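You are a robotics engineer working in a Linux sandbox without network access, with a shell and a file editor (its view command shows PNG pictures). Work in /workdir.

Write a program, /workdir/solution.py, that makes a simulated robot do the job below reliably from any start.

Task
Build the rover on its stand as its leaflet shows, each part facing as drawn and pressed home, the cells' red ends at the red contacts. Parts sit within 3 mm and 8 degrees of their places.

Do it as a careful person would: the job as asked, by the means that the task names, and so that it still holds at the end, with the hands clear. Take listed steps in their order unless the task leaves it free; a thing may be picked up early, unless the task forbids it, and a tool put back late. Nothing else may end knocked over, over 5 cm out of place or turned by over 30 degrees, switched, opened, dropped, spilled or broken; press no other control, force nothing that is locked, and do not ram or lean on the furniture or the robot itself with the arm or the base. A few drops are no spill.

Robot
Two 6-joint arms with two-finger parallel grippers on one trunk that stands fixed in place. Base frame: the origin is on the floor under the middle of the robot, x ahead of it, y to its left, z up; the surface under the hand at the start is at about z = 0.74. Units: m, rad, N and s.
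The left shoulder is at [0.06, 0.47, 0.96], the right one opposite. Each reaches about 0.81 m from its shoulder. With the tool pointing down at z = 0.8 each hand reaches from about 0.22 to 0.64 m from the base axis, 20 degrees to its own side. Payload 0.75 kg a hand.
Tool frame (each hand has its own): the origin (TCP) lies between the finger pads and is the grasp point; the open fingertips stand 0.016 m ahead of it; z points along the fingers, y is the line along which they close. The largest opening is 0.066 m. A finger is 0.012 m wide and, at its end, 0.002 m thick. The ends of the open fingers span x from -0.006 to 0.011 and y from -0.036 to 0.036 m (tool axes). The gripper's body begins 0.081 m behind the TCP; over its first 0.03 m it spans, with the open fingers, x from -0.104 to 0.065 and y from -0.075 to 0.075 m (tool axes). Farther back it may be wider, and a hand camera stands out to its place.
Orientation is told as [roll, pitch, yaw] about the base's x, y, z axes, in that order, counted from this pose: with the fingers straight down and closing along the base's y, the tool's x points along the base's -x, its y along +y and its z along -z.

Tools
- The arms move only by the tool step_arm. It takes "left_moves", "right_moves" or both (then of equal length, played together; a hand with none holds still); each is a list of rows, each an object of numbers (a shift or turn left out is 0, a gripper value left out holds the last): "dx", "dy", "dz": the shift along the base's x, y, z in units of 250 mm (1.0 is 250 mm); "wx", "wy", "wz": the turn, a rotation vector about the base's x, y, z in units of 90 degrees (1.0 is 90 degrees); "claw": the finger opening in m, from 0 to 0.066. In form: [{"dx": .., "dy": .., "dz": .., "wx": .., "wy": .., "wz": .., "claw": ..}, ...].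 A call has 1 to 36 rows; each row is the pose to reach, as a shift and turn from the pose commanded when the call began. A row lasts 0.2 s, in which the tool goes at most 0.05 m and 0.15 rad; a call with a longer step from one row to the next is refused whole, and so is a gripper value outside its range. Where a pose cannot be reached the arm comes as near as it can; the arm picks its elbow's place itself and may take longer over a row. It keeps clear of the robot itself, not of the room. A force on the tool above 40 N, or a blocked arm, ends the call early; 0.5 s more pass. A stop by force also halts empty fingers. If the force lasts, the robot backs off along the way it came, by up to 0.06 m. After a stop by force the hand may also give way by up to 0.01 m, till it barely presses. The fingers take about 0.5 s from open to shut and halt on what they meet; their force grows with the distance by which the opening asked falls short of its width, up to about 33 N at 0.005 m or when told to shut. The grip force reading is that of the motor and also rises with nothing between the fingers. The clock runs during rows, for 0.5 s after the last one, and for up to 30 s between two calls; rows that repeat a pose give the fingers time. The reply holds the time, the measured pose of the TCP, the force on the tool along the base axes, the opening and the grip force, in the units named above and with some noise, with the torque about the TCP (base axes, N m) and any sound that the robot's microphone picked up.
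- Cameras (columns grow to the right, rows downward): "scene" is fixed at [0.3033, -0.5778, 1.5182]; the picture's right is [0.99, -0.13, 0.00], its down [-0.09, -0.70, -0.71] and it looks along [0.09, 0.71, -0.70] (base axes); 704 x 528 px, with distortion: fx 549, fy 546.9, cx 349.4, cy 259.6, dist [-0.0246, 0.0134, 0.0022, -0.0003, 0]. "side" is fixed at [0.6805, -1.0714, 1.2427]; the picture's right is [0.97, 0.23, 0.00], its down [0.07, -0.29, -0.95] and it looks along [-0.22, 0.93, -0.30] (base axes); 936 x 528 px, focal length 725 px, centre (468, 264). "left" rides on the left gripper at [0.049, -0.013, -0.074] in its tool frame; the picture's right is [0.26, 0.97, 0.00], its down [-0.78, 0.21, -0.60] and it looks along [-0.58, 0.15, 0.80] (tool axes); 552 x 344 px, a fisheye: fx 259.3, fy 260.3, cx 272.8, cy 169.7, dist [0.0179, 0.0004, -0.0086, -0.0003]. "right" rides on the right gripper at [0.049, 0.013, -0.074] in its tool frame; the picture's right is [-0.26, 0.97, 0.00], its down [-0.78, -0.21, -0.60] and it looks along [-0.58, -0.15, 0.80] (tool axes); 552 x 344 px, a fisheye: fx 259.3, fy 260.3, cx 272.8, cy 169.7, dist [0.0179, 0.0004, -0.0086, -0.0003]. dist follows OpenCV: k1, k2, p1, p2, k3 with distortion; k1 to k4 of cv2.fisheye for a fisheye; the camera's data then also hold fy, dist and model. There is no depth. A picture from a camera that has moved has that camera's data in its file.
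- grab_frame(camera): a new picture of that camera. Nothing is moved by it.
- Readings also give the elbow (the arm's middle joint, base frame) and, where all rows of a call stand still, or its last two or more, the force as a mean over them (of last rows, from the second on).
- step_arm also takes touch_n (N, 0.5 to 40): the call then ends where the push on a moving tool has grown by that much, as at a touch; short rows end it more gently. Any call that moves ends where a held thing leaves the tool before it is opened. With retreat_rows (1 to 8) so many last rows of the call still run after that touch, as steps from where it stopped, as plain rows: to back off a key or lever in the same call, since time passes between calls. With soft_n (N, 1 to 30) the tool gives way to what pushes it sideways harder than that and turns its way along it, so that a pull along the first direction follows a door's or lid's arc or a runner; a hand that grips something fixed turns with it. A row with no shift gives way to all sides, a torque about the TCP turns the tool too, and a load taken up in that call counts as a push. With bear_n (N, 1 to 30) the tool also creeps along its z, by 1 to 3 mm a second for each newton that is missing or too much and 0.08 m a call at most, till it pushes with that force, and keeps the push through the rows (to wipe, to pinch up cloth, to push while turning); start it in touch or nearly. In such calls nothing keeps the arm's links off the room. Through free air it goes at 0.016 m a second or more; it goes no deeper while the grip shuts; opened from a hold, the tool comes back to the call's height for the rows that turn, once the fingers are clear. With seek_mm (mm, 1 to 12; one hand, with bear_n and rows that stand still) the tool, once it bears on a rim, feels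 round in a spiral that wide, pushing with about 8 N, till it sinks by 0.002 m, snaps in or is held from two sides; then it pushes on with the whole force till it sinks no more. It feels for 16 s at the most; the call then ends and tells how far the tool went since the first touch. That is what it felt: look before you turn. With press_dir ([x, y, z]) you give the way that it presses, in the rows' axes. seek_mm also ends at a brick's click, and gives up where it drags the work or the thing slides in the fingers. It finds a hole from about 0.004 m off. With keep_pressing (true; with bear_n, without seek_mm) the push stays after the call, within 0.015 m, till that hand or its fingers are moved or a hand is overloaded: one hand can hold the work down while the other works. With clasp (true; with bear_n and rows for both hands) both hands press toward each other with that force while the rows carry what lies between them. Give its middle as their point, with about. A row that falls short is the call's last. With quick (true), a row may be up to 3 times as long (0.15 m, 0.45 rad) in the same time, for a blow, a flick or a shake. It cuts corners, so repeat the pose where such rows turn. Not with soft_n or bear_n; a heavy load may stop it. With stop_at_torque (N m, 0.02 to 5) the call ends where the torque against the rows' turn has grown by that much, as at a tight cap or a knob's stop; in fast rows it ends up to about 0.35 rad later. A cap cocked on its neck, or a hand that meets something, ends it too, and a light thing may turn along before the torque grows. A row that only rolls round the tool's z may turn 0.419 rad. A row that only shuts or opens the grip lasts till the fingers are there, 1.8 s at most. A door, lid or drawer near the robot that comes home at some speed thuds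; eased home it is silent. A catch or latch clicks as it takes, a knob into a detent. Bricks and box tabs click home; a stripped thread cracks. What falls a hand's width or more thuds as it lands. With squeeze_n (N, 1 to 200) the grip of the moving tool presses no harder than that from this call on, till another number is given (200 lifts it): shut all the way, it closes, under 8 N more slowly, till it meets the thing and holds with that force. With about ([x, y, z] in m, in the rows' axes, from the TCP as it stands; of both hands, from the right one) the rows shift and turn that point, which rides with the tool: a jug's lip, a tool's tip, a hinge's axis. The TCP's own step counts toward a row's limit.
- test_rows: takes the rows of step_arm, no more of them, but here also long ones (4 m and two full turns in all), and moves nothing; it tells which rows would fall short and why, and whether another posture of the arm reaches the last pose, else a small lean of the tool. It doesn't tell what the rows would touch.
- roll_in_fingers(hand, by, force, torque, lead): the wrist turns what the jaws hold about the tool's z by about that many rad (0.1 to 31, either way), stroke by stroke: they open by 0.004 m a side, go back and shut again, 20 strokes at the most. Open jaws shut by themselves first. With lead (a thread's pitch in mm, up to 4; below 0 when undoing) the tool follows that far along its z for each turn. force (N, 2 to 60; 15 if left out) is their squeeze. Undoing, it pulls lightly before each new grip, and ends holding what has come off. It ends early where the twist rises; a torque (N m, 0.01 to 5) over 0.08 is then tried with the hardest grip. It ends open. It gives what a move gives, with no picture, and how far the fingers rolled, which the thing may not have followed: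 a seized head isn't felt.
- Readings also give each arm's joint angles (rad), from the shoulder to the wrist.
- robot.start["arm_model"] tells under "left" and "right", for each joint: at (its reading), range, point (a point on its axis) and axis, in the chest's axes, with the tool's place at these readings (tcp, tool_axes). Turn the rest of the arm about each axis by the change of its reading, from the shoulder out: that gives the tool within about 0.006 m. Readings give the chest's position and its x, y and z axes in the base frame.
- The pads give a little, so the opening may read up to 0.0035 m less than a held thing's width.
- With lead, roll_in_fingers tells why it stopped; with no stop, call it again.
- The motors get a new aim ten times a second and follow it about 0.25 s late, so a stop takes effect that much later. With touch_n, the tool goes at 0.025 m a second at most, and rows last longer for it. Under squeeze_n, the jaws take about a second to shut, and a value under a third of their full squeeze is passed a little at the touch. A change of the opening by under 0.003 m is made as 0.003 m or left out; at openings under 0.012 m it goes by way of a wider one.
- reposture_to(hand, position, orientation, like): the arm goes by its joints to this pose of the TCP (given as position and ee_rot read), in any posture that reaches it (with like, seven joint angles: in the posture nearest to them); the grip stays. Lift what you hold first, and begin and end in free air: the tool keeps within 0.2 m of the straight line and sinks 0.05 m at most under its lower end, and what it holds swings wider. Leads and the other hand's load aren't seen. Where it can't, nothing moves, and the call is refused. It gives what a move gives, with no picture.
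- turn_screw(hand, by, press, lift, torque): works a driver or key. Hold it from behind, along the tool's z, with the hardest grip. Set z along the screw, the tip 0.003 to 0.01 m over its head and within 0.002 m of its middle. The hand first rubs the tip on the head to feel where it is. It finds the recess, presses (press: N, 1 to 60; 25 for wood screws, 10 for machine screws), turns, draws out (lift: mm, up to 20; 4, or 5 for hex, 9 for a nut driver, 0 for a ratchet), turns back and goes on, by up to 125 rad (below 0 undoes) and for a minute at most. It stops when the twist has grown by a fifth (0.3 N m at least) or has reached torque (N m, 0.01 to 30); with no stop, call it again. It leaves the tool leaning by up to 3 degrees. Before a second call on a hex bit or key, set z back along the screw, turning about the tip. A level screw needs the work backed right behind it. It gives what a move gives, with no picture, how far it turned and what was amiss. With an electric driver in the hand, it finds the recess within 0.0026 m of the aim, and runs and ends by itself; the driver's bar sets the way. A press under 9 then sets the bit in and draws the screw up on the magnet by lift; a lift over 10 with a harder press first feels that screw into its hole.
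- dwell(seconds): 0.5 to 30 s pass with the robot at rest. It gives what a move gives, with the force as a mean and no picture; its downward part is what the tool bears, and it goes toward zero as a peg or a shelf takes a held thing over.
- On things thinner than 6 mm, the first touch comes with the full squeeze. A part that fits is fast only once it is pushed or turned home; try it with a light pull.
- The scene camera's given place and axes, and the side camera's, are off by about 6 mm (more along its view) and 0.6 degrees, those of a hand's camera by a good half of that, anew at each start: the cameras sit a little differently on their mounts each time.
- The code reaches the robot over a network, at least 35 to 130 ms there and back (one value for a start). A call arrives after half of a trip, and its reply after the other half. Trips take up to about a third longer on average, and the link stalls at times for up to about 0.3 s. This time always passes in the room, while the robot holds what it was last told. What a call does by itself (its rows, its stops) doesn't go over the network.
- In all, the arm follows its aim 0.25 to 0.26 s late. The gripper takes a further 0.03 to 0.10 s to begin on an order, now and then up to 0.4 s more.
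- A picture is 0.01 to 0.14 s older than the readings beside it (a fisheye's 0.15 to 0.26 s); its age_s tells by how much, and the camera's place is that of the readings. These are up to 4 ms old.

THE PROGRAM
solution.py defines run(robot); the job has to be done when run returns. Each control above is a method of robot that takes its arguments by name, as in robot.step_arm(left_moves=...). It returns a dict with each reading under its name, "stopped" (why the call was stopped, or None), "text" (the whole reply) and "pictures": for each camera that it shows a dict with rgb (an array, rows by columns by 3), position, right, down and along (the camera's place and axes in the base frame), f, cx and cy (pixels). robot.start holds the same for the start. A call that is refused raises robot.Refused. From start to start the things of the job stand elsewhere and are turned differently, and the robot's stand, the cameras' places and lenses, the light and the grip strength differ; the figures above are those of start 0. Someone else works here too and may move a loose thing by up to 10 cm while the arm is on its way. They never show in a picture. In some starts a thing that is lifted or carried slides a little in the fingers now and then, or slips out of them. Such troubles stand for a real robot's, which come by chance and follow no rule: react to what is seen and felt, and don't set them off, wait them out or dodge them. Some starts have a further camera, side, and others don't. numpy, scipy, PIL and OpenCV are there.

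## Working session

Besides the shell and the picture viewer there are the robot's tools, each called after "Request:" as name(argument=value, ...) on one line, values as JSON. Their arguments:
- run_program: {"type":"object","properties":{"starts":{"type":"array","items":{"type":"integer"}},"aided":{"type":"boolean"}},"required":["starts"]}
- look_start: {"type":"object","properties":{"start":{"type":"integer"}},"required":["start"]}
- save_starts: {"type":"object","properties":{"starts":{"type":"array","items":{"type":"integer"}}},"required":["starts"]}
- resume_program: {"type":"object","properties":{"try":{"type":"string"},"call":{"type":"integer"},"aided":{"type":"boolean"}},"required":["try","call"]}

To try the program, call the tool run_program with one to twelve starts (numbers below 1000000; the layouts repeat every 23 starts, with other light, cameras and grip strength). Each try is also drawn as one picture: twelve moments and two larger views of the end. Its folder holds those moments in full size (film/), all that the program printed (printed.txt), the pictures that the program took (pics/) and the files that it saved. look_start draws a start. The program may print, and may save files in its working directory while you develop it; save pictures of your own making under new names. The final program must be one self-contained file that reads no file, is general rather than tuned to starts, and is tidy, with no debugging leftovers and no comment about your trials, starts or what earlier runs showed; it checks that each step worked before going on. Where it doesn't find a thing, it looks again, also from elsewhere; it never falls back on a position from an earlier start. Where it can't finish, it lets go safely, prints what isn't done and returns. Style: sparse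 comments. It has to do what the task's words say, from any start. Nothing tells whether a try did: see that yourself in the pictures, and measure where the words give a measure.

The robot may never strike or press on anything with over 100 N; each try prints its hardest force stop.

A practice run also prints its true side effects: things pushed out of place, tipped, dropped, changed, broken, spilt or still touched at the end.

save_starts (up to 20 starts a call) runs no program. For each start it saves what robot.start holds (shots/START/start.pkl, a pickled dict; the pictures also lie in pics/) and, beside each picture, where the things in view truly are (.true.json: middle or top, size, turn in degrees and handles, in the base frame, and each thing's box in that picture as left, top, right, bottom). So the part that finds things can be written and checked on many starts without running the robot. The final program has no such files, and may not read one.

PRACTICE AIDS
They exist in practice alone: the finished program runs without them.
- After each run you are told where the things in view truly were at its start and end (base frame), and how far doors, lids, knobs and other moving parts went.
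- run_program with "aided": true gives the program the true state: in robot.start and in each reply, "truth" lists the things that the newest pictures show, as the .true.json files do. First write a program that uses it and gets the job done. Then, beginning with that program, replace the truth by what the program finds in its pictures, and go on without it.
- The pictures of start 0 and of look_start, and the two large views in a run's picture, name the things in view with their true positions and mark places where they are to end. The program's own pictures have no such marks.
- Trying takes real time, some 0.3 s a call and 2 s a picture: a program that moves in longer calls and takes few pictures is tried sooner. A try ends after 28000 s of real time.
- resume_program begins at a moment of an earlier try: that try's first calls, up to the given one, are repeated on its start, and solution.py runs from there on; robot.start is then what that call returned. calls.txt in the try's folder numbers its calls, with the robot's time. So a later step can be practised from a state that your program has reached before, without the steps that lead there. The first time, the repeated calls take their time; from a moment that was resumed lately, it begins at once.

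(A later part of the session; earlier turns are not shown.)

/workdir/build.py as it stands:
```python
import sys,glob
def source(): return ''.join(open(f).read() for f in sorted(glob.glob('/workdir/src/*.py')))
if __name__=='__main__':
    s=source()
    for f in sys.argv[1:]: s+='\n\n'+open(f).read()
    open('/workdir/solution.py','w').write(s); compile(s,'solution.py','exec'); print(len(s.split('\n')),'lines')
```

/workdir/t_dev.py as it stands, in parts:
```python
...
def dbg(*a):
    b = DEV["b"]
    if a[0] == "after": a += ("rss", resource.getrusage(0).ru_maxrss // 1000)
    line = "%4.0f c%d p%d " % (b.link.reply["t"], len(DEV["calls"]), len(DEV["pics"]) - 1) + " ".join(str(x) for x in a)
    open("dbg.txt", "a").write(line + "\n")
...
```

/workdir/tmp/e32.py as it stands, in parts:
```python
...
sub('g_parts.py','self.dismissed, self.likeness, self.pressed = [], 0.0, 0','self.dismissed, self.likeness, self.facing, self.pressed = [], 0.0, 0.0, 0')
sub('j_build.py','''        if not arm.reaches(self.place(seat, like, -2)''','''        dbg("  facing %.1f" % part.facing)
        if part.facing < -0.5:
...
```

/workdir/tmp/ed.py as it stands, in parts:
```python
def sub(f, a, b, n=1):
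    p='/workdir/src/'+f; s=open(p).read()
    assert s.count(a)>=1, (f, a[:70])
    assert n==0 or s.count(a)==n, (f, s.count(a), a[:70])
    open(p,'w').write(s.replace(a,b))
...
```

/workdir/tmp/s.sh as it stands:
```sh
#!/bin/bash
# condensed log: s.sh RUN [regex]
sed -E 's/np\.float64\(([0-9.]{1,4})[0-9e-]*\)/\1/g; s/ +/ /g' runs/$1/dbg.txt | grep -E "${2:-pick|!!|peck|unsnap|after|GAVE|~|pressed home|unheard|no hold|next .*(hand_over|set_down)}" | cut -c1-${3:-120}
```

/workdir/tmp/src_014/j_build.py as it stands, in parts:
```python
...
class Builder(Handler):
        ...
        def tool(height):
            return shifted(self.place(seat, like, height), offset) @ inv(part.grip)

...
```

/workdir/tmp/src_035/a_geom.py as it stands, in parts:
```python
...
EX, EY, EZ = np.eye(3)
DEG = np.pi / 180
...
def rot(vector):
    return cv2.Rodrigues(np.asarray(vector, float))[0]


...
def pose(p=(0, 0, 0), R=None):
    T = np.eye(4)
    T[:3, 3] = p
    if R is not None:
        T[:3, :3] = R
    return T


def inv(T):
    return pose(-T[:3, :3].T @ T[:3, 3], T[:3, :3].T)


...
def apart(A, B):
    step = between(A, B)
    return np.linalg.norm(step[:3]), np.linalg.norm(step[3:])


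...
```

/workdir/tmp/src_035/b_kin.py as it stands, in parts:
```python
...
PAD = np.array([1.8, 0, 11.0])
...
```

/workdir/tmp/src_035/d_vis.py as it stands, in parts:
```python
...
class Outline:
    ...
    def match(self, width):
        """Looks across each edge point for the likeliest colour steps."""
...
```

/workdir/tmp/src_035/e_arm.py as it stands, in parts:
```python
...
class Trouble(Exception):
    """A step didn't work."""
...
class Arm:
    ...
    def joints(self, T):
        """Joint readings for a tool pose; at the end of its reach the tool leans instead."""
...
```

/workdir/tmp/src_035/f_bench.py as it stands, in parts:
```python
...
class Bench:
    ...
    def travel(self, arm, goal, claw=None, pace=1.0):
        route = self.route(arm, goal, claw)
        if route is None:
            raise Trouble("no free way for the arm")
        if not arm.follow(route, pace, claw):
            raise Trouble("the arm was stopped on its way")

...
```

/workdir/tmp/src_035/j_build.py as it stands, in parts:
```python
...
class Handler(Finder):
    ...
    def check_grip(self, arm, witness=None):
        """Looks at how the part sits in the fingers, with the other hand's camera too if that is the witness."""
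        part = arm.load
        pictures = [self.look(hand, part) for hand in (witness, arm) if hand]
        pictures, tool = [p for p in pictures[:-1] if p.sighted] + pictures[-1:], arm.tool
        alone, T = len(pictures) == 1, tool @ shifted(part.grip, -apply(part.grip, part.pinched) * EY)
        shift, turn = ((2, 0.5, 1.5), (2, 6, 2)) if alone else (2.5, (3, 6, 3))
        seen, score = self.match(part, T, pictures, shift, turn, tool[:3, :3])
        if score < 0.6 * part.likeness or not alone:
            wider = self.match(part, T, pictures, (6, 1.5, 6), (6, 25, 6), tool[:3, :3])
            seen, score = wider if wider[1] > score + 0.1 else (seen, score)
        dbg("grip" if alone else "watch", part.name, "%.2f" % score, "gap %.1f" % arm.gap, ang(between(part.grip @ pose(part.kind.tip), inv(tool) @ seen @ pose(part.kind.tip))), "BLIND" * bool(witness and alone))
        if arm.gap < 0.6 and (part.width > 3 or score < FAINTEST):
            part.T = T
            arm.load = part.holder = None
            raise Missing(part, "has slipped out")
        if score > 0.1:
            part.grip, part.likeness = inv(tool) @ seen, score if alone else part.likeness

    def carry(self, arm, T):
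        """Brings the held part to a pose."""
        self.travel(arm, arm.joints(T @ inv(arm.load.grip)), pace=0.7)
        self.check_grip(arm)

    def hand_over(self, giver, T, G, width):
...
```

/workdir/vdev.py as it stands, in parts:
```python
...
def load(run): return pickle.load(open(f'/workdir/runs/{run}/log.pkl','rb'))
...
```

```bash
cd /workdir/tmp; python - <<'E'
from ed import *
sub('j_build.py','''            seen, score = wider if wider[1] > score + 0.1 else (seen, score)
''','''            seen, score = wider if wider[1] > score + 0.1 else (seen, score)
        for angle in (-55, 55) if alone and score < 0.6 * part.likeness else ():
            pivot = tool @ pose(PAD, rot(angle * DEG * EY)) @ pose(-PAD) @ inv(tool)
            swung = self.match(part, pivot @ T, pictures, (3, 0.5, 3), (3, 10, 3), tool[:3, :3])
            seen, score = swung if swung[1] > score + 0.25 else (seen, score)
''')
sub('j_build.py','''        self.travel(arm, arm.joints(T @ inv(arm.load.grip)), pace=0.7)
        self.check_grip(arm)
''','''        part, grip = arm.load, arm.load.grip
        self.travel(arm, arm.joints(T @ inv(grip)), pace=0.7)
        self.check_grip(arm)
        if apart(grip, part.grip)[1] > 12 * DEG:
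            raise Trouble(f"the {part.name} has turned in the fingers")
''')
E
cd ..; python - <<'E'
import glob,re,numpy as np
n=0
for f in sorted(glob.glob('runs/0[23][4-9]_*/dbg.txt')):
    L=open(f).read().splitlines()
    for k,l in enumerate(L):
        m=re.match(r'\s*\d+ c\d+ p(\d+) grip ([a-z ]+) (-?[\d.]+) gap ([\d.]+) \[(.*)\]',l)
        if m and k and (' next ' in L[k-1] or ' aside ' in L[k-1]):
            n+=1; d=np.array(m[5].split(),float)
            if np.linalg.norm(d[3:])>9: print(f[5:17],l[:110])
print(n)
E
cat src/i_plan.py | sed -n 1,250p
```

```text
027_start112  309 c173 p49 grip fuse 1.40 gap 18.8 [ -0.3   0.2   0.9   0.3 -15.6   1.1] 
028_start118  755 c368 p85 grip bumper 0.76 gap 11.8 [-4.3 -0.5  2.  -2.9 -7.8 -5.4] 
029_start148  239 c142 p44 grip fuse 1.60 gap 23.0 [ 1.6  0.2  0.3 -1.4  5.1  9. ] 
034_start167 1250 c765 p162 grip mast 0.86 gap 13.0 [ -3.7  -0.9   9.7   0.3 -13.2  -1.2] 
034_start176 1039 c631 p155 grip range sensor 0.30 gap 8.8 [-1.7  0.1 -8.4 -1.3 52.8  0.6] 
034_start176 1070 c640 p157 grip range sensor 0.26 gap 8.8 [  2.2  -0.1   7.2   0.9 -51.9  -0.7] 
035_start185 2232 c1285 p301 grip wheel 1.76 gap 52.9 [-0.7 -0.3 -0.3  2.8 -9.   3.4] 
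035_start187  364 c167 p44 grip mast 0.42 gap 34.8 [-0.4 -1.9 -0.7  7.1 -1.3 -6.1] 
035_start187  776 c416 p95 grip fuse 1.81 gap 17.8 [ -2.8  -0.3   2.9   0.8 -21.8   0.1] 
035_start205  940 c580 p137 grip range sensor 0.56 gap 9.0 [ -2.8  -0.8   8.2  -1.  -12.9   1. ] 
035_start205  962 c590 p140 grip range sensor 0.84 gap 9.0 [ 0.1 -0.  -1.9  0.2 -9.5  0.2] 
1435


# ---------------------------------------------------------------- planning

HANDOVER, RELAY, DETOUR, SKEW = 6.0, 5.0, 25.0, 0.14
SKEWS = [(0, 0)], [(15, 0), (-15, 0), (0, 12), (0, -12)], [(24, 0), (-24, 0), (0, 18), (0, -18)]
OPEN, RELEASE, STANDOFF, STROKE_GAP, PLATE = 9.0, 4.0, 35.0, 9.0, 4.5
BACK = pose((0, 0, -STANDOFF))


def hardship(arm, Ts, widths, opening, obstacles, also=(), slack=0.0, leeway=0.0):
    """How awkward and how tight each tool pose is; inf where it, or it shifted in these ways, can't be taken.

    The hand may seem to overlap things by slack for nothing, and by leeway more at a price."""
    shape = Ts.shape[:-2]
    Ts, widths = Ts.reshape(-1, 4, 4), np.broadcast_to(widths, shape).ravel()
    index = np.flatnonzero(Ts[:, 2, 3] - 110 * Ts[:, 2, 2] > 25)
    cost, q = np.full(len(Ts), np.inf), np.zeros((len(Ts), 6))
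    q[index], cost[index] = arm.strain(Ts[index])
    for shift in also:
        index = np.flatnonzero(np.isfinite(cost))
        cost[index] += 0.2 * arm.strain(poses(Ts[index, :3, 3] + shift, Ts[index, :3, :3]))[1]
    for T in arm.shunned:
        cost += 3 * np.exp(-(length(Ts[:, :3, 3] - T[:3, 3]) / 25) ** 2 - 2 * ((Ts[:, :3, :3] - T[:3, :3]) ** 2).sum((1, 2)))
    room = np.full(len(Ts), 5.0)
    for extra in (None, *{opening, 0}):
        index = np.flatnonzero(np.isfinite(cost) & (room > -leeway))
        for k in np.array_split(index, len(index) // 3000 + 1):
            spheres = arm.limb(q[k]) if extra is None else hand_at(Ts[k], widths[k] + extra, arm.side)
            room[k] = np.minimum(room[k], clearance(obstacles, *spheres, 5) + slack)
    return (cost + tightness(room + leeway) + 4 * np.maximum(0.2 - room, 0)).reshape(shape)


def skewed(Ts, skew):
    """Tool poses turned about their pads, by angles about the vertical and about the level line across the jaws."""
    R = about(2, np.full(Ts.shape[:-2], skew[0] * DEG))
    if skew[1]:
        across = unit(np.cross(Ts[..., :3, 1], EZ)).reshape(-1, 3)
        R = R @ Rotation.from_rotvec(across * skew[1] * DEG).as_matrix().reshape(R.shape)
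    R = R @ Ts[..., :3, :3]
    return poses(Ts[..., :3, :3] @ PAD + Ts[..., :3, 3] - R @ PAD, R)


def misfit(body, Ts, widths, opening):
    """What it costs that skewed fingers close beside a body rather than on it; inf where they don't go round it."""
    miss = 0
    for side in (-1, 1):
        pads = (Ts[:, :3, :3] @ (PAD + np.outer(side * (widths / 2 - 1), EY))[..., None])[..., 0] + Ts[:, :3, 3]
        miss = np.maximum(miss, clearance(body, pads[:, None], np.zeros(1), 10))
    free = clearance(body, *hand_at(Ts, widths + opening), 3) > 0.5
    return np.where(free & (miss < 4), (miss / 2) ** 2, np.inf)


def touches(arm, spots, costs, way, obstacles, avoid=None):
    """Tool poses that press the shut fingertips on one of the spots, the points that touch and the costs; best first."""
    R = np.array([swing(EZ, d) for d in sphere_points(400) if d @ way > 0.4])[:, None] @ about(2, np.arange(12) * np.pi / 6)
    # Both fingers share the push: one alone, lying at a slant, digs in.
    R = np.tile(R[np.abs(R[..., 1] @ way) < 0.36], (len(spots), 1, 1))
    spots, costs = (np.repeat(x, len(R) // len(x), 0) for x in (spots, costs))
    tips = (1.8, 0, 16) + (4.9, 2.1, 0) * np.clip(6 * way @ R, -1, 1)
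    Ts = poses(spots - (R @ tips[..., None])[..., 0], R)
    costs = costs + (np.arccos(np.clip(R[..., 2] @ way, -1, 1)) / (45 * DEG)) ** 2
    costs += hardship(arm, poses(Ts[:, :3, 3] - 3 * way, R), 0.0, 0, obstacles, [-30 * way, 25 * way])
    some = np.flatnonzero(np.isfinite(costs))
    if avoid and len(some):
        hand, limb = hand_at(Ts[some], 0.0, arm.side), arm.limb(arm.strain(Ts[some])[0])
        room = np.minimum(sphere_gap(*hand, *avoid), sphere_gap(*limb, *avoid))
        costs[some] += 3 * tightness((room - 15) / 25 + 0.2)
    some = np.argsort(costs)[:np.isfinite(costs).sum()]
    return Ts[some], tips[some], costs[some]


def unsteadiness(helper, seat):
    """What it costs that the arm which is to hold the chassis down stands far from the rests."""
    return seat.overhangs * np.clip((length(RESTS - helper.chain.shoulder[:2]).min() - 690) / 5, 0, 7)


class Plan:
    """What each grasp of a part costs each arm on the way to its goal, regrasps included.

    The goal is one of several poses of the part; in this plain plan, any place on the mat."""

    def __init__(self, bench, part):
        self.bench, self.part, self.kind, self.grasps, self.sweeps = bench, part, part.kind, part.kind.grasps, 0
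        self.values = {arm: self.ending(arm, self.grasps.Ts, self.grasps.widths).min(1) for arm in bench.arms}

    def ending(self, arm, Gs, widths, slack=0.0):
        """The cost of bringing the part to each of its goals with each grasp."""
        return np.minimum(lying_cost(self.kind, Gs, widths), RELAY)[:, None]

    def things(self, *but):
        return [body for body in self.bench.obstacles(self.part, *but) if body[0] is not BENCH]

    def worth(self, arm):
        return self.values[arm] + self.grasps.costs

    def takers(self, arm, G, width):
        """Grasps with which the other arm could take the part over: costs, indices and poses in the part's frame."""
        taker, grasps, symmetries = self.bench.other(arm), self.grasps, self.kind.symmetries
        index = grasps.best(self.worth(taker), 600 // len(symmetries))
        index = np.union1d(index, np.argsort(self.worth(taker))[:600 // len(symmetries)])
        Gs, index = (symmetries @ grasps.Ts[index, None]).reshape(-1, 4, 4), index.repeat(len(symmetries))
        facing = Gs[:, :3, 2] @ G[:3, 2]
        cost = HANDOVER + self.worth(taker)[index] + 1.5 * (1 + facing) ** 2
        keep = np.flatnonzero(np.isfinite(cost) & (facing < 0.3) & ~self.kind.edgewise(Gs))
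        keep = keep[np.argsort(cost[keep])[:450]]
        mine, sizes = hand_at(np.array([G, G]), np.array([width - 2, width + RELEASE]), arm.side)
        theirs = hand_at(Gs[keep], grasps.widths[index[keep]] + OPEN / 2, taker.side)
        room = sphere_gap(*theirs, mine.reshape(-1, 3), np.tile(sizes, 2) + 2)
        # Jaws that close the same way must not reach in between each other.
        shut = sphere_gap(*hand_at(Gs[keep], np.array(0.0), taker.side), *hand_at(G, np.array(0.0), arm.side))
        nested = (np.abs(Gs[keep, :3, 1] @ G[:3, 1]) > 0.6) & (shut < 3)
        cost = cost[keep] + tightness(~nested * room / 3)
        order = np.argsort(cost)[:np.isfinite(cost).sum()]
        return cost[order], index[keep[order]], Gs[keep[order]]

    def lying_value(self):
        return RELAY + min((self.worth(arm) + self.grasps.laying).min() for arm in self.values)

    def sweep(self, favourites):
        """Allows for one more regrasp."""
        lying, updates = self.lying_value(), {}
        for arm, values in self.values.items():
            updates[arm] = np.minimum(values, lying + self.grasps.laying)
            spread = self.grasps.best(self.grasps.costs + self.grasps.laying, 24)
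            for k in np.union1d(self.grasps.best(favourites[arm], 24), spread):
                if updates[arm][k] > HANDOVER + self.worth(self.bench.other(arm)).min():
                    updates[arm][k] = self.takers(arm, self.grasps.Ts[k], self.grasps.widths[k])[0].min(initial=updates[arm][k])
        self.values, self.sweeps = updates, self.sweeps + 1

    def reaching(self, arm, Ts, widths, opening):
        """What it costs to bring the open fingers from the standoff to each tool pose, and to lift them from there."""
        obstacles, leeway, widths = self.bench.obstacles(self.part), self.bench.leeway, np.broadcast_to(widths, Ts.shape[:-2])
        cost = hardship(arm, Ts, widths, opening, obstacles, [25 * EZ], leeway=leeway)
        for share in (1, 0.4):
            ok = np.isfinite(cost)
            cost[ok] += 0.2 * hardship(arm, Ts[ok] @ pose(share * BACK[:3, 3]), widths[ok] + opening, 0, obstacles, leeway=leeway)
        ok = np.isfinite(cost)
        cost[ok] += 4 * (clearance(obstacles, *hand_at(pose(25 * EZ) @ Ts[ok], widths[ok], arm.side), 3) < 1)
        return cost

    def picking(self, arm, T, index, skew=(0, 0)):
        """What it costs to take the part from pose T with these grasps, in each of its like poses."""
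        Ts = skewed(T @ self.kind.symmetries @ self.grasps.Ts[index, None], skew)
        widths, opening = np.broadcast_to(self.grasps.widths[index, None], Ts.shape[:2]), OPEN + 0.3 * np.abs(skew).sum()
        cost = self.reaching(arm, Ts, widths, opening)
        if any(skew):
            ok = np.isfinite(cost)
            cost[ok] += misfit([(self.part.shape, T)], Ts[ok], widths[ok], opening)
        return cost + 1 + Ts[..., 2, 2] + SKEW * np.abs(skew) @ (1, 1.5)

    def hidden(self, arm, T):
        """The share of the part that the hand's camera can't see from the standoff of a tool pose."""
        eye = (T @ BACK @ arm.mount)[:3, 3]
        sight = apply(self.part.T, self.kind.skin) - eye
        return np.mean(cast(self.bench.bodies(self.part), eye, unit(sight))[0] < length(sight) - 3)

    def picks(self):
        """The ways to pick the part up, best first: cost, arm, grasp, its width and its skew."""
        arms, grasps, everything, found = self.bench.arms, self.grasps, np.arange(len(self.grasps.Ts)), []
        for skews in SKEWS:
            if min((cost.min() for *_, cost in found), default=np.inf) > 3:
                found += [(arm, skew, self.picking(arm, self.part.T, everything, skew)) for arm in arms for skew in skews]
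        favourites = {arm: np.min([cost.min(1) for other, _, cost in found if other is arm], 0) + grasps.costs for arm in arms}
        least = min(favourites[arm].min() for arm in arms) + min(self.worth(arm).min() for arm in arms)
        while self.sweeps < 3:
            if min((favourites[arm] + self.values[arm]).min() for arm in arms) <= least + RELAY + (RELAY + 3) * self.sweeps:
                break
            self.sweep(favourites)
        ways = []
        for arm, skew, cost in found:
            # A grasp with no known way onward still gets the part out to where it can be laid down.
            total = cost + np.minimum(self.worth(arm), grasps.costs + DETOUR)[:, None]
            for k in grasps.best(total.min(1), 12):
                for like in np.argsort(total[k])[:np.isfinite(total[k]).sum()][:7:3]:
                    ways.append((total[k, like], arm, self.kind.symmetries[like] @ grasps.Ts[k], grasps.widths[k], skew))
        ways = [(cost + 8 * self.hidden(arm, skewed(self.part.T @ G, skew)) ** 2, arm, G, width, skew)
                for cost, arm, G, width, skew in sorted(ways, key=lambda way: way[0])[:60]]
        return sorted(ways, key=lambda way: way[0])

    def meetings(self, arm, G, width):
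        """Poses of the part in the air at which the other arm can take it, with that arm's grasp; best first."""
        taker, obstacles, found = self.bench.other(arm), self.bench.obstacles(self.part), []
        costs, index, Gs = self.takers(arm, G, width)
        middle = (arm.chain.shoulder + taker.chain.shoulder) / 2 * (1, 1, 0)
        spots = middle + RANDOM.uniform((230, -200, 70), (480, 200, 240), (6000, 3))
        Ts = poses(spots, Rotation.random(len(spots), random_state=RANDOM).as_matrix())
        risk, Ts = Ts[:, 2, 3] / 150 + overhang(Ts[:, :3, 3]).clip(0) / 12, Ts @ pose(-apply(G, PAD))
        own = arm.strain(Ts @ G)[1] + risk
        Ts, own = Ts[np.isfinite(own)], own[np.isfinite(own)]
        for k in np.sort(np.unique(self.grasps.family[index], return_index=True)[1])[:6]:
            wide = self.grasps.widths[index[k]]
            cost = costs[k] + own + taker.strain(Ts @ Gs[k])[1] + taker.strain(Ts @ Gs[k] @ BACK)[1]
            some = np.argsort(cost)[:min(60, np.isfinite(cost).sum())]
            for hand, grasp, gap in ((arm, G, width), (taker, Gs[k], wide)):
                centres, radii = hand_at(Ts[some] @ grasp, gap + OPEN, hand.side)
                cost[some] += tightness(clearance(obstacles, centres, radii + 25) / 10)
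                cost[some] += hardship(hand, Ts[some] @ grasp @ BACK, gap, OPEN, obstacles)
            found += [(cost[j], Ts[j], Gs[k], wide) for j in some if np.isfinite(cost[j])]
        return sorted(found, key=lambda way: way[0])

    def lay_downs(self, arm, G, width, flat=True):
        """Costs of leaving the part on a free spot of the mat, on its safe side or on any, and these poses."""
        kind, things, heights = self.kind, self.things(), np.outer((4, 40), EZ)
        spots = RANDOM.uniform((-175, -375, 0), (250, 375, 0), (6000, 3))
        spots = spots[clearance(things, spots[:, None] + heights, np.ones(2), 40) > np.median(kind.shape.half) + 6]
        spots = np.resize(spots, (6000, 3))
        R = np.resize(kind.lying[:3, :3] if flat else kind.rests, (len(spots), 3, 3))
        R = about(2, RANDOM.uniform(0, 2 * np.pi, len(R))) @ R @ RANDOM.choice(kind.symmetries, len(R))[:, :3, :3]
        if not flat:
            R[1::3] = Rotation.random(len(R[1::3]), random_state=RANDOM).as_matrix()
        Ts = kind.laid(R, spots)
        lifts = RANDOM.choice((0, 2.5), len(Ts))
        cost = lifts / 2 + self.reaching(arm, poses(Ts[:, :3, 3] + np.outer(lifts, EZ), Ts[:, :3, :3]) @ G, width, OPEN)
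        cost += np.maximum(np.abs(spots[:, :2] - (20, 0)) - (140, 290), 0).sum(1) / 30
        cost += (np.maximum(self.bench.remoteness(spots) - 570, 0) / 28) ** 2
        cost += (not flat) * ((Ts[:, 2, :3] @ kind.centre + Ts[:, 2, 3]) / 3 + 3 * kind.unrest(Ts))
        cost, Ts = cost[np.isfinite(cost)][:1500], Ts[np.isfinite(cost)][:1500]
        if not len(Ts):
            return cost, Ts
        shadows = (kind.skin @ Ts[:, :3, :3].transpose(0, 2, 1) + Ts[:, None, :3, 3]) * (1, 1, 0)
        room = np.min([clearance(things, shadows + height, np.ones(len(kind.skin)), 20) for height in heights], 0)
        on_mat = (shadows[..., 0] > -188).all(1) & (np.abs(shadows[..., 1]) < 388).all(1)
        cost += np.where(on_mat & (room > 6), (20 - room) / 6, np.inf)
        for height in (0, 30):
            cost += (15 - clearance(things, *hand_at(pose(height * EZ) @ Ts @ G, np.full(len(Ts), width), arm.side), 15)) / 10
        best = np.argsort(cost)[:min(400, np.isfinite(cost).sum())]
        return cost[best], Ts[best]

    def relays(self, arm, G, width):
        """Poses on the mat in which to leave the part for a better grasp, with their costs; best first."""
        cost, Ts = self.lay_downs(arm, G, width)
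        onward = np.full(len(Ts), np.inf)
        for taker in self.values:
            index = self.grasps.best(self.worth(taker) + self.grasps.laying, 12)
            tools = Ts[:, None, None] @ self.kind.symmetries @ self.grasps.Ts[index, None]
            rough = taker.strain(tools)[1] + 2 * (1 + tools[..., 2, 2]) + np.where(tools[..., 2, 2] < -0.6, 0, np.inf)
            rough = (rough.min(2) + self.worth(taker)[index]).min(1, initial=np.inf)
            for j in np.argsort(cost + rough)[:min(12, np.isfinite(rough).sum())]:
                onward[j] = min(onward[j], (self.picking(taker, Ts[j], index).min(1) + self.worth(taker)[index]).min())
        cost = RELAY + cost + onward
        return [(cost[j], Ts[j]) for j in np.argsort(cost)[:np.isfinite(cost).sum()]]


class Seating(Plan):
    """The goals are the part's like poses in its seat."""

    def __init__(self, bench, part, seat):
        self.seat, self.goals = seat, part.kind.symmetries
        super().__init__(bench, part)
```

```bash
cd /workdir; python build.py t_dev.py; cat tmp/dd.sh; timeout 500 tmp/dd.sh 028_start124 19; tail -5 tmp/d_028_start124.txt | cut -c1-200; grep -c . tmp/d_028_start124.txt
```

```text
2994 lines
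#!/bin/bash
# dd.sh RUN PIC : dry run into tmp/d_RUN.txt
cd /workdir; OMP_NUM_THREADS=1 timeout 560 python -u tmp/dry.py $1 $2 2>&1 | grep -v "  eyes" | cut -c1-160 > tmp/d_$1.txt
1145 pick wheel left cost 1.2 (0, 0) 55.4 [ 0.  -0.7 -0.7] [0. 0. 0.] sunk 0.4 
1159 next wheel left [('finish', 0.9)]
1189 pick wheel left cost 1.0 (0, 0) 55.4 [ 0.  -0.9 -0.5] [0. 0. 0.] sunk 0.4 
1205 next wheel left [('finish', 0.4)]
cpu 87.62556648254395 t 1234.600000000001
64
```

Request:
run_program(starts=[184,186,189,190,191,194,197,204])

```text
start 184: the program ran to its end; ended at 1425 s after 893 calls; force stops 0; side effects: none; picture: runs/036_start184/film.png
truly, at the start (base frame, m): rover wheel middle [0.555, 0.439, 0.771], turned 0.0 degrees; rover wheel middle [0.555, 0.393, 0.771], turned 0.0 degrees; rover wheel middle [0.555, 0.347, 0.771], turned 0.0 degrees; rover wheel middle [0.555, 0.301, 0.771], turned 0.0 degrees; rover cell middle [0.346, 0.29, 0.753], turned -90.0 degrees; rover cell middle [0.386, 0.29, 0.753], turned -90.0 degrees; rover computer middle [0.407, 0.452, 0.755], turned -121.0 degrees; rover heat sink middle [0.475, 0.059, 0.748], turned -136.0 degrees; motor board middle [0.412, 0.023, 0.752], turned 111.0 degrees; rover fuse middle [0.473, -0.225, 0.743], turned -89.0 degrees; rover lamp middle [0.302, 0.065, 0.752], turned 10.0 degrees; rover lamp middle [0.639, -0.219, 0.752], turned 109.0 degrees; laser scanner middle [0.288, 0.163, 0.758], turned 95.0 degrees; camera mast middle [0.439, -0.124, 0.751], turned -9.0 degrees; range sensor middle [0.324, -0.044, 0.747], turned 17.0 degrees; rover bumper middle [0.33, -0.178, 0.75], turned -114.0 degrees
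truly, at the end (base frame, m): rover wheel middle [0.418, 0.187, 0.78], turned 0.0 degrees; rover wheel middle [0.522, 0.187, 0.78], turned 0.0 degrees; rover wheel middle [0.419, 0.073, 0.78], turned 0.0 degrees; rover wheel middle [0.523, 0.073, 0.78], turned 0.0 degrees; rover cell middle [0.453, 0.13, 0.806], turned -90.0 degrees; rover cell middle [0.487, 0.13, 0.805], turned -90.0 degrees; rover computer middle [0.47, 0.13, 0.829], turned -90.0 degrees; rover heat sink middle [0.476, 0.13, 0.832], turned -180.0 degrees; motor board middle [0.443, 0.13, 0.833], turned -90.0 degrees; rover fuse middle [0.527, 0.101, 0.806], turned -89.0 degrees; rover lamp middle [0.404, 0.099, 0.808], turned 59.0 degrees; rover lamp middle [0.404, 0.161, 0.808], turned -148.0 degrees; laser scanner middle [0.55, 0.13, 0.823], turned 44.0 degrees; camera mast middle [0.403, 0.13, 0.847], turned -90.0 degrees; range sensor middle [0.375, 0.13, 0.814], turned -90.0 degrees; rover bumper middle [0.358, 0.13, 0.806], turned 90.0 degrees
t 1425 cpu 189 pics 201 calls 893 seated 16 [] rss 466

start 186: the program ran to its end; ended at 1731 s after 1034 calls; force stops 0; side effects: none; picture: runs/036_start186/film.png
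truly, at the start (base frame, m): rover wheel middle [0.555, 0.339, 0.771], turned 0.0 degrees; rover wheel middle [0.555, 0.293, 0.771], turned 0.0 degrees; rover wheel middle [0.555, 0.247, 0.771], turned 0.0 degrees; rover wheel middle [0.555, 0.201, 0.771], turned 0.0 degrees; rover cell middle [0.347, 0.19, 0.753], turned -90.0 degrees; rover cell middle [0.387, 0.19, 0.753], turned -90.0 degrees; rover computer middle [0.456, 0.139, 0.748], turned -177.0 degrees; rover heat sink middle [0.472, -0.058, 0.748], turned -48.0 degrees; motor board middle [0.629, 0.059, 0.752], turned 99.0 degrees; rover fuse middle [0.315, 0.102, 0.743], turned 165.0 degrees; rover lamp middle [0.402, -0.067, 0.752], turned -23.0 degrees; rover lamp middle [0.524, -0.359, 0.752], turned 115.0 degrees; laser scanner middle [0.293, -0.184, 0.758], turned 16.0 degrees; camera mast middle [0.419, -0.253, 0.751], turned -92.0 degrees; range sensor middle [0.598, -0.146, 0.757], turned 160.0 degrees; rover bumper middle [0.39, -0.341, 0.75], turned -31.0 degrees
truly, at the end (base frame, m): rover wheel middle [0.418, 0.087, 0.78], turned 0.0 degrees; rover wheel middle [0.522, 0.087, 0.78], turned 0.0 degrees; rover wheel middle [0.419, -0.027, 0.78], turned -180.0 degrees; rover wheel middle [0.523, -0.027, 0.78], turned 0.0 degrees; rover cell middle [0.453, 0.03, 0.805], turned -90.0 degrees; rover cell middle [0.487, 0.03, 0.805], turned -90.0 degrees; rover computer middle [0.47, 0.03, 0.829], turned -90.0 degrees; rover heat sink middle [0.476, 0.03, 0.832], turned 0.0 degrees; motor board middle [0.443, 0.03, 0.833], turned -90.0 degrees; rover fuse middle [0.527, 0.002, 0.806], turned -91.0 degrees; rover lamp middle [0.404, -0.001, 0.808], turned -75.0 degrees; rover lamp middle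 [0.404, 0.061, 0.808], turned -56.0 degrees; laser scanner middle [0.55, 0.03, 0.823], turned 59.0 degrees; camera mast middle [0.403, 0.029, 0.847], turned -88.0 degrees; range sensor middle [0.375, 0.029, 0.814], turned -90.0 degrees; rover bumper middle [0.358, 0.029, 0.806], turned -90.0 degrees
t 1731 cpu 247 pics 235 calls 1034 seated 16 [] rss 674

start 189: the program ran to its end; ended at 1585 s after 975 calls; force stops 0; side effects: none; picture: runs/036_start189/film.png
truly, at the start (base frame, m): rover wheel middle [0.555, 0.339, 0.771], turned 0.0 degrees; rover wheel middle [0.555, 0.293, 0.771], turned 0.0 degrees; rover wheel middle [0.555, 0.247, 0.771], turned 0.0 degrees; rover wheel middle [0.555, 0.201, 0.771], turned 0.0 degrees; rover cell middle [0.347, 0.19, 0.753], turned -90.0 degrees; rover cell middle [0.387, 0.19, 0.753], turned -90.0 degrees; rover computer middle [0.425, 0.321, 0.758], turned 154.0 degrees; rover heat sink middle [0.674, 0.332, 0.748], turned 44.0 degrees; motor board middle [0.42, -0.065, 0.752], turned -53.0 degrees; rover fuse middle [0.504, -0.067, 0.743], turned 135.0 degrees; rover lamp middle [0.659, -0.229, 0.752], turned 134.0 degrees; rover lamp middle [0.529, -0.119, 0.747], turned 89.0 degrees; laser scanner middle [0.619, -0.094, 0.758], turned 101.0 degrees; camera mast middle [0.344, -0.329, 0.749], turned -96.0 degrees; range sensor middle [0.593, -0.297, 0.751], turned 126.0 degrees; rover bumper middle [0.341, -0.04, 0.75], turned -23.0 degrees
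truly, at the end (base frame, m): rover wheel middle [0.417, 0.087, 0.78], turned 0.0 degrees; rover wheel middle [0.521, 0.087, 0.78], turned 0.0 degrees; rover wheel middle [0.418, -0.027, 0.78], turned -180.0 degrees; rover wheel middle [0.522, -0.027, 0.78], turned 0.0 degrees; rover cell middle [0.453, 0.03, 0.805], turned -90.0 degrees; rover cell middle [0.487, 0.03, 0.805], turned -91.0 degrees; rover computer middle [0.47, 0.03, 0.829], turned -89.0 degrees; rover heat sink middle [0.476, 0.03, 0.832], turned 0.0 degrees; motor board middle [0.443, 0.03, 0.833], turned -90.0 degrees; rover fuse middle [0.527, 0.002, 0.806], turned -90.0 degrees; rover lamp middle [0.403, 0.061, 0.808], turned 173.0 degrees; rover lamp middle [0.404, -0.001, 0.808], turned -19.0 degrees; laser scanner middle [0.55, 0.031, 0.823], turned 52.0 degrees; camera mast middle [0.402, 0.03, 0.847], turned -89.0 degrees; range sensor middle [0.375, 0.029, 0.814], turned -90.0 degrees; rover bumper middle [0.358, 0.029, 0.806], turned -90.0 degrees
t 1585 cpu 200 pics 217 calls 975 seated 16 [] rss 463

start 190: the program ran to its end; ended at 1590 s after 1003 calls; force stops 0; side effects: none; picture: runs/036_start190/film.png
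truly, at the start (base frame, m): rover wheel middle [0.505, 0.139, 0.771], turned 0.0 degrees; rover wheel middle [0.505, 0.093, 0.771], turned 0.0 degrees; rover wheel middle [0.505, 0.047, 0.771], turned 0.0 degrees; rover wheel middle [0.505, 0.001, 0.771], turned 0.0 degrees; rover cell middle [0.297, -0.01, 0.753], turned -90.0 degrees; rover cell middle [0.337, -0.01, 0.753], turned -90.0 degrees; rover computer middle [0.403, 0.176, 0.748], turned 176.0 degrees; rover heat sink middle [0.298, -0.094, 0.748], turned 146.0 degrees; motor board middle [0.353, -0.295, 0.752], turned 155.0 degrees; rover fuse middle [0.605, -0.334, 0.743], turned 34.0 degrees; rover lamp middle [0.342, -0.45, 0.752], turned 19.0 degrees; rover lamp middle [0.498, -0.362, 0.756], turned -105.0 degrees; laser scanner middle [0.481, -0.283, 0.758], turned 169.0 degrees; camera mast middle [0.436, -0.57, 0.749], turned -33.0 degrees; range sensor middle [0.663, -0.422, 0.747], turned 57.0 degrees; rover bumper middle [0.562, -0.249, 0.75], turned -69.0 degrees
truly, at the end (base frame, m): rover wheel middle [0.368, -0.113, 0.78], turned 0.0 degrees; rover wheel middle [0.472, -0.113, 0.78], turned 0.0 degrees; rover wheel middle [0.368, -0.227, 0.78], turned 0.0 degrees; rover wheel middle [0.472, -0.227, 0.78], turned 0.0 degrees; rover cell middle [0.403, -0.17, 0.805], turned -90.0 degrees; rover cell middle [0.437, -0.17, 0.805], turned -90.0 degrees; rover computer middle [0.42, -0.17, 0.829], turned -90.0 degrees; rover heat sink middle [0.426, -0.17, 0.832], turned 0.0 degrees; motor board middle [0.393, -0.17, 0.833], turned -89.0 degrees; rover fuse middle [0.477, -0.199, 0.806], turned -90.0 degrees; rover lamp middle [0.354, -0.139, 0.808], turned -165.0 degrees; rover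 lamp middle [0.354, -0.201, 0.808], turned 124.0 degrees; laser scanner middle [0.5, -0.17, 0.823], turned 15.0 degrees; camera mast middle [0.352, -0.17, 0.847], turned -91.0 degrees; range sensor middle [0.325, -0.17, 0.814], turned -90.0 degrees; rover bumper middle [0.308, -0.17, 0.806], turned -90.0 degrees
t 1590 cpu 204 pics 216 calls 1003 seated 16 [] rss 444

start 191: the program ran to its end; ended at 1747 s after 1045 calls; force stops 0; side effects: none; picture: runs/036_start191/film.png
truly, at the start (base frame, m): rover wheel middle [0.555, 0.239, 0.771], turned 0.0 degrees; rover wheel middle [0.555, 0.193, 0.771], turned 0.0 degrees; rover wheel middle [0.555, 0.147, 0.771], turned 0.0 degrees; rover wheel middle [0.555, 0.101, 0.771], turned 0.0 degrees; rover cell middle [0.347, 0.09, 0.753], turned -90.0 degrees; rover cell middle [0.387, 0.09, 0.753], turned -90.0 degrees; rover computer middle [0.46, 0.282, 0.748], turned 155.0 degrees; rover heat sink middle [0.316, -0.038, 0.748], turned 28.0 degrees; motor board middle [0.303, -0.42, 0.752], turned 98.0 degrees; rover fuse middle [0.51, -0.199, 0.743], turned -111.0 degrees; rover lamp middle [0.36, 0.012, 0.752], turned -176.0 degrees; rover lamp middle [0.679, -0.365, 0.752], turned 144.0 degrees; laser scanner middle [0.389, -0.289, 0.757], turned -155.0 degrees; camera mast middle [0.691, -0.296, 0.749], turned 100.0 degrees; range sensor middle [0.3, -0.358, 0.747], turned -36.0 degrees; rover bumper middle [0.301, -0.265, 0.75], turned -102.0 degrees
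truly, at the end (base frame, m): rover wheel middle [0.418, -0.013, 0.78], turned 0.0 degrees; rover wheel middle [0.522, -0.013, 0.78], turned 0.0 degrees; rover wheel middle [0.418, -0.127, 0.78], turned 180.0 degrees; rover wheel middle [0.522, -0.127, 0.78], turned 0.0 degrees; rover cell middle [0.487, -0.07, 0.805], turned -89.0 degrees; rover cell middle [0.453, -0.07, 0.805], turned -90.0 degrees; rover computer middle [0.47, -0.07, 0.829], turned -90.0 degrees; rover heat sink middle [0.476, -0.07, 0.832], turned 0.0 degrees; motor board middle [0.443, -0.071, 0.833], turned -90.0 degrees; rover fuse middle [0.527, -0.1, 0.806], turned -89.0 degrees; rover lamp middle [0.404, -0.101, 0.808], turned 62.0 degrees; rover lamp middle [0.404, -0.039, 0.808], turned 168.0 degrees; laser scanner middle [0.55, -0.07, 0.823], turned -147.0 degrees; camera mast middle [0.403, -0.07, 0.847], turned -92.0 degrees; range sensor middle [0.375, -0.07, 0.814], turned -90.0 degrees; rover bumper middle [0.358, -0.07, 0.806], turned 90.0 degrees
t 1747 cpu 226 pics 226 calls 1045 seated 16 [] rss 436

start 194: the program ran to its end; ended at 1646 s after 986 calls; force stops 0; side effects: none; picture: runs/036_start194/film.png
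truly, at the start (base frame, m): rover wheel middle [0.555, 0.289, 0.771], turned 0.0 degrees; rover wheel middle [0.555, 0.243, 0.771], turned 0.0 degrees; rover wheel middle [0.555, 0.197, 0.771], turned 0.0 degrees; rover wheel middle [0.555, 0.151, 0.771], turned 0.0 degrees; rover cell middle [0.347, 0.14, 0.753], turned -90.0 degrees; rover cell middle [0.387, 0.14, 0.753], turned -90.0 degrees; rover computer middle [0.299, 0.243, 0.748], turned -178.0 degrees; rover heat sink middle [0.281, 0.07, 0.748], turned 160.0 degrees; motor board middle [0.313, 0.012, 0.752], turned 93.0 degrees; rover fuse middle [0.366, -0.158, 0.743], turned -120.0 degrees; rover lamp middle [0.51, -0.254, 0.752], turned -108.0 degrees; rover lamp middle [0.616, -0.097, 0.752], turned -162.0 degrees; laser scanner middle [0.636, -0.227, 0.758], turned 161.0 degrees; camera mast middle [0.677, -0.42, 0.749], turned -126.0 degrees; range sensor middle [0.366, -0.364, 0.747], turned -98.0 degrees; rover bumper middle [0.329, -0.183, 0.75], turned -172.0 degrees
truly, at the end (base frame, m): rover wheel middle [0.418, 0.037, 0.78], turned 0.0 degrees; rover wheel middle [0.522, 0.037, 0.78], turned 0.0 degrees; rover wheel middle [0.419, -0.077, 0.78], turned 0.0 degrees; rover wheel middle [0.523, -0.077, 0.78], turned -180.0 degrees; rover cell middle [0.453, -0.02, 0.805], turned -91.0 degrees; rover cell middle [0.487, -0.02, 0.806], turned -89.0 degrees; rover computer middle [0.47, -0.02, 0.829], turned -90.0 degrees; rover heat sink middle [0.476, -0.02, 0.832], turned -90.0 degrees; motor board middle [0.443, -0.02, 0.833], turned -90.0 degrees; rover fuse middle [0.528, -0.049, 0.806], turned -90.0 degrees; rover lamp middle [0.404, 0.011, 0.808], turned -51.0 degrees; rover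 lamp middle [0.405, -0.051, 0.808], turned -175.0 degrees; laser scanner middle [0.55, -0.02, 0.823], turned -145.0 degrees; camera mast middle [0.403, -0.02, 0.847], turned -90.0 degrees; range sensor middle [0.375, -0.02, 0.814], turned -91.0 degrees; rover bumper middle [0.358, -0.021, 0.806], turned -89.0 degrees
t 1646 cpu 222 pics 210 calls 986 seated 16 [] rss 463

start 197: the program ran to its end; ended at 1978 s after 1139 calls; force stops 0; side effects: none; picture: runs/036_start197/film.png
truly, at the start (base frame, m): rover wheel middle [0.555, 0.339, 0.771], turned 0.0 degrees; rover wheel middle [0.555, 0.293, 0.771], turned 0.0 degrees; rover wheel middle [0.555, 0.247, 0.771], turned 0.0 degrees; rover wheel middle [0.555, 0.201, 0.771], turned 0.0 degrees; rover cell middle [0.347, 0.19, 0.753], turned -90.0 degrees; rover cell middle [0.387, 0.19, 0.753], turned -90.0 degrees; rover computer middle [0.552, 0.419, 0.748], turned -154.0 degrees; rover heat sink middle [0.457, 0.236, 0.748], turned 124.0 degrees; motor board middle [0.438, -0.307, 0.749], turned 177.0 degrees; rover fuse middle [0.309, 0.03, 0.743], turned 148.0 degrees; rover lamp middle [0.663, -0.207, 0.752], turned -27.0 degrees; rover lamp middle [0.487, -0.328, 0.752], turned -123.0 degrees; laser scanner middle [0.331, -0.308, 0.758], turned 1.0 degrees; camera mast middle [0.633, 0.058, 0.749], turned -101.0 degrees; range sensor middle [0.589, -0.218, 0.75], turned 16.0 degrees; rover bumper middle [0.519, -0.092, 0.746], turned -76.0 degrees
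truly, at the end (base frame, m): rover wheel middle [0.418, 0.087, 0.78], turned 0.0 degrees; rover wheel middle [0.522, 0.087, 0.78], turned 0.0 degrees; rover wheel middle [0.419, -0.027, 0.78], turned -180.0 degrees; rover wheel middle [0.523, -0.027, 0.78], turned 0.0 degrees; rover cell middle [0.453, 0.03, 0.805], turned -91.0 degrees; rover cell middle [0.487, 0.03, 0.805], turned -90.0 degrees; rover computer middle [0.47, 0.03, 0.829], turned -90.0 degrees; rover heat sink middle [0.476, 0.03, 0.832], turned 90.0 degrees; motor board middle [0.443, 0.03, 0.833], turned -90.0 degrees; rover fuse middle [0.528, 0.001, 0.806], turned -90.0 degrees; rover lamp middle [0.405, -0.001, 0.808], turned 83.0 degrees; rover lamp middle [0.404, 0.061, 0.808], turned -35.0 degrees; laser scanner middle [0.55, 0.03, 0.823], turned -74.0 degrees; camera mast middle [0.403, 0.03, 0.847], turned -90.0 degrees; range sensor middle [0.375, 0.03, 0.814], turned -90.0 degrees; rover bumper middle [0.358, 0.03, 0.806], turned -90.0 degrees
t 1978 cpu 279 pics 249 calls 1139 seated 16 [] rss 598

start 204: the program ran to its end; ended at 1703 s after 1014 calls; force stops 0; side effects: none; picture: runs/036_start204/film.png
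truly, at the start (base frame, m): rover wheel middle [0.555, 0.189, 0.771], turned 0.0 degrees; rover wheel middle [0.555, 0.143, 0.771], turned 0.0 degrees; rover wheel middle [0.555, 0.097, 0.771], turned 0.0 degrees; rover wheel middle [0.555, 0.051, 0.771], turned 0.0 degrees; rover cell middle [0.347, 0.04, 0.753], turned -90.0 degrees; rover cell middle [0.387, 0.04, 0.753], turned -90.0 degrees; rover computer middle [0.431, 0.236, 0.748], turned -78.0 degrees; rover heat sink middle [0.508, -0.22, 0.748], turned 137.0 degrees; motor board middle [0.493, 0.013, 0.752], turned 128.0 degrees; rover fuse middle [0.303, -0.213, 0.743], turned -151.0 degrees; rover lamp middle [0.696, -0.404, 0.752], turned 6.0 degrees; rover lamp middle [0.277, -0.255, 0.752], turned 177.0 degrees; laser scanner middle [0.302, -0.043, 0.758], turned -23.0 degrees; camera mast middle [0.402, -0.24, 0.749], turned 33.0 degrees; range sensor middle [0.492, -0.409, 0.749], turned -62.0 degrees; rover bumper middle [0.59, -0.191, 0.75], turned 148.0 degrees
truly, at the end (base frame, m): rover wheel middle [0.418, -0.063, 0.78], turned 0.0 degrees; rover wheel middle [0.522, -0.063, 0.78], turned 0.0 degrees; rover wheel middle [0.418, -0.177, 0.78], turned 0.0 degrees; rover wheel middle [0.522, -0.177, 0.78], turned 0.0 degrees; rover cell middle [0.453, -0.12, 0.806], turned -90.0 degrees; rover cell middle [0.487, -0.12, 0.805], turned -90.0 degrees; rover computer middle [0.47, -0.12, 0.829], turned -91.0 degrees; rover heat sink middle [0.476, -0.12, 0.832], turned 90.0 degrees; motor board middle [0.443, -0.119, 0.833], turned -90.0 degrees; rover fuse middle [0.527, -0.149, 0.806], turned -89.0 degrees; rover lamp middle [0.404, -0.089, 0.808], turned 35.0 degrees; rover lamp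 middle [0.404, -0.151, 0.808], turned 96.0 degrees; laser scanner middle [0.55, -0.12, 0.823], turned -45.0 degrees; camera mast middle [0.402, -0.12, 0.847], turned -90.0 degrees; range sensor middle [0.375, -0.12, 0.814], turned -90.0 degrees; rover bumper middle [0.358, -0.12, 0.806], turned 90.0 degrees
t 1703 cpu 209 pics 224 calls 1014 seated 16 [] rss 473
```

```bash
cd /workdir; cp -r src tmp/src_036; for r in runs/036*; do echo $r; tmp/s.sh $(basename $r) '!!|GAVE|~ stop|rake|thud|pop|stroke .*height|aside|heard: [^s]|peck .* [12]$|unsnapped|pressed home|no hold|slid|draw' 120; done
```

```text
runs/036_start184
1159 c731 p163 ~ None heard: pop
1202 c758 p170 pressed home wheel True 3.4
runs/036_start186
 720 c436 p117 rake motor board [165.3 28.4 11.9] [(None, 25.0), ('bumper', 12.6), ('mast', 11.6)]
 826 c494 p127 stroke mast left [-70.7 70.7 0. ] height 2.8
 857 c504 p129 aside mast left [0.] [ 6.5 234. 9. ]
runs/036_start189
 221 c126 p39 !! the fuse can't be reached
 393 c231 p59 ~ None heard: pop
 402 c236 p61 unsnapped lamp [ 0.1 0.6 2.3 1.2 0.6 -0.2]
 436 c258 p68 pressed home lamp True 0.9
1060 c660 p149 ~ stopped in row 6 (right hand): the held thing left the tool; the commanded pose is now the measured one
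1061 c661 p150 !! the mast has slipped out
1100 c683 p156 ~ stopped in row 6 (right hand): the held thing left the tool; the commanded pose is now the measured one
1102 c684 p157 !! the mast has slipped out
runs/036_start190
 464 c276 p64 unsnapped lamp [ 0.1 -0.3 1. -0.5 0.7 -0.2]
 501 c301 p71 pressed home lamp True 1.1
runs/036_start191
 128 c57 p21 aside mast right [0.] [-100.7 -112.2 9. ]
1260 c755 p165 !! the left hand can't make out the mast
runs/036_start194
runs/036_start197
 114 c44 p19 rake mast [169.6 27.1 9.1] [(None, 25.0), ('bumper', 17.2)]
 221 c95 p27 stroke bumper left [-70.7 70.7 0. ] height -0.5
 264 c109 p30 !! the mast isn't where it was seen
 279 c115 p33 aside bumper left [1.9] [ 7.6 299.2 6. ]
 325 c143 p38 aside mast left [0.] [-109.4 -83.9 9. ]
 688 c371 p89 !! the lamp isn't where it was seen
 734 c397 p96 aside lamp right [3.1] [ -60.1 -261.8 11.8]
1071 c611 p139 unsnapped motor board [ 0.3 -0.1 1.6 0.3 -3.4 -0.3]
1111 c634 p146 pressed home motor board True 2.2
1341 c765 p177 !! the fingers can't get round the range sensor
runs/036_start204
 646 c379 p91 unsnapped computer [ 4.6 -2.5 5.3 0.1 -0.1 -0.8]
 657 c385 p93 peck computer 1
 766 c457 p109 unsnapped heat sink [ 0. 0.5 5.1 0.7 0.1 -0.1]
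 785 c469 p115 peck heat sink 1
```

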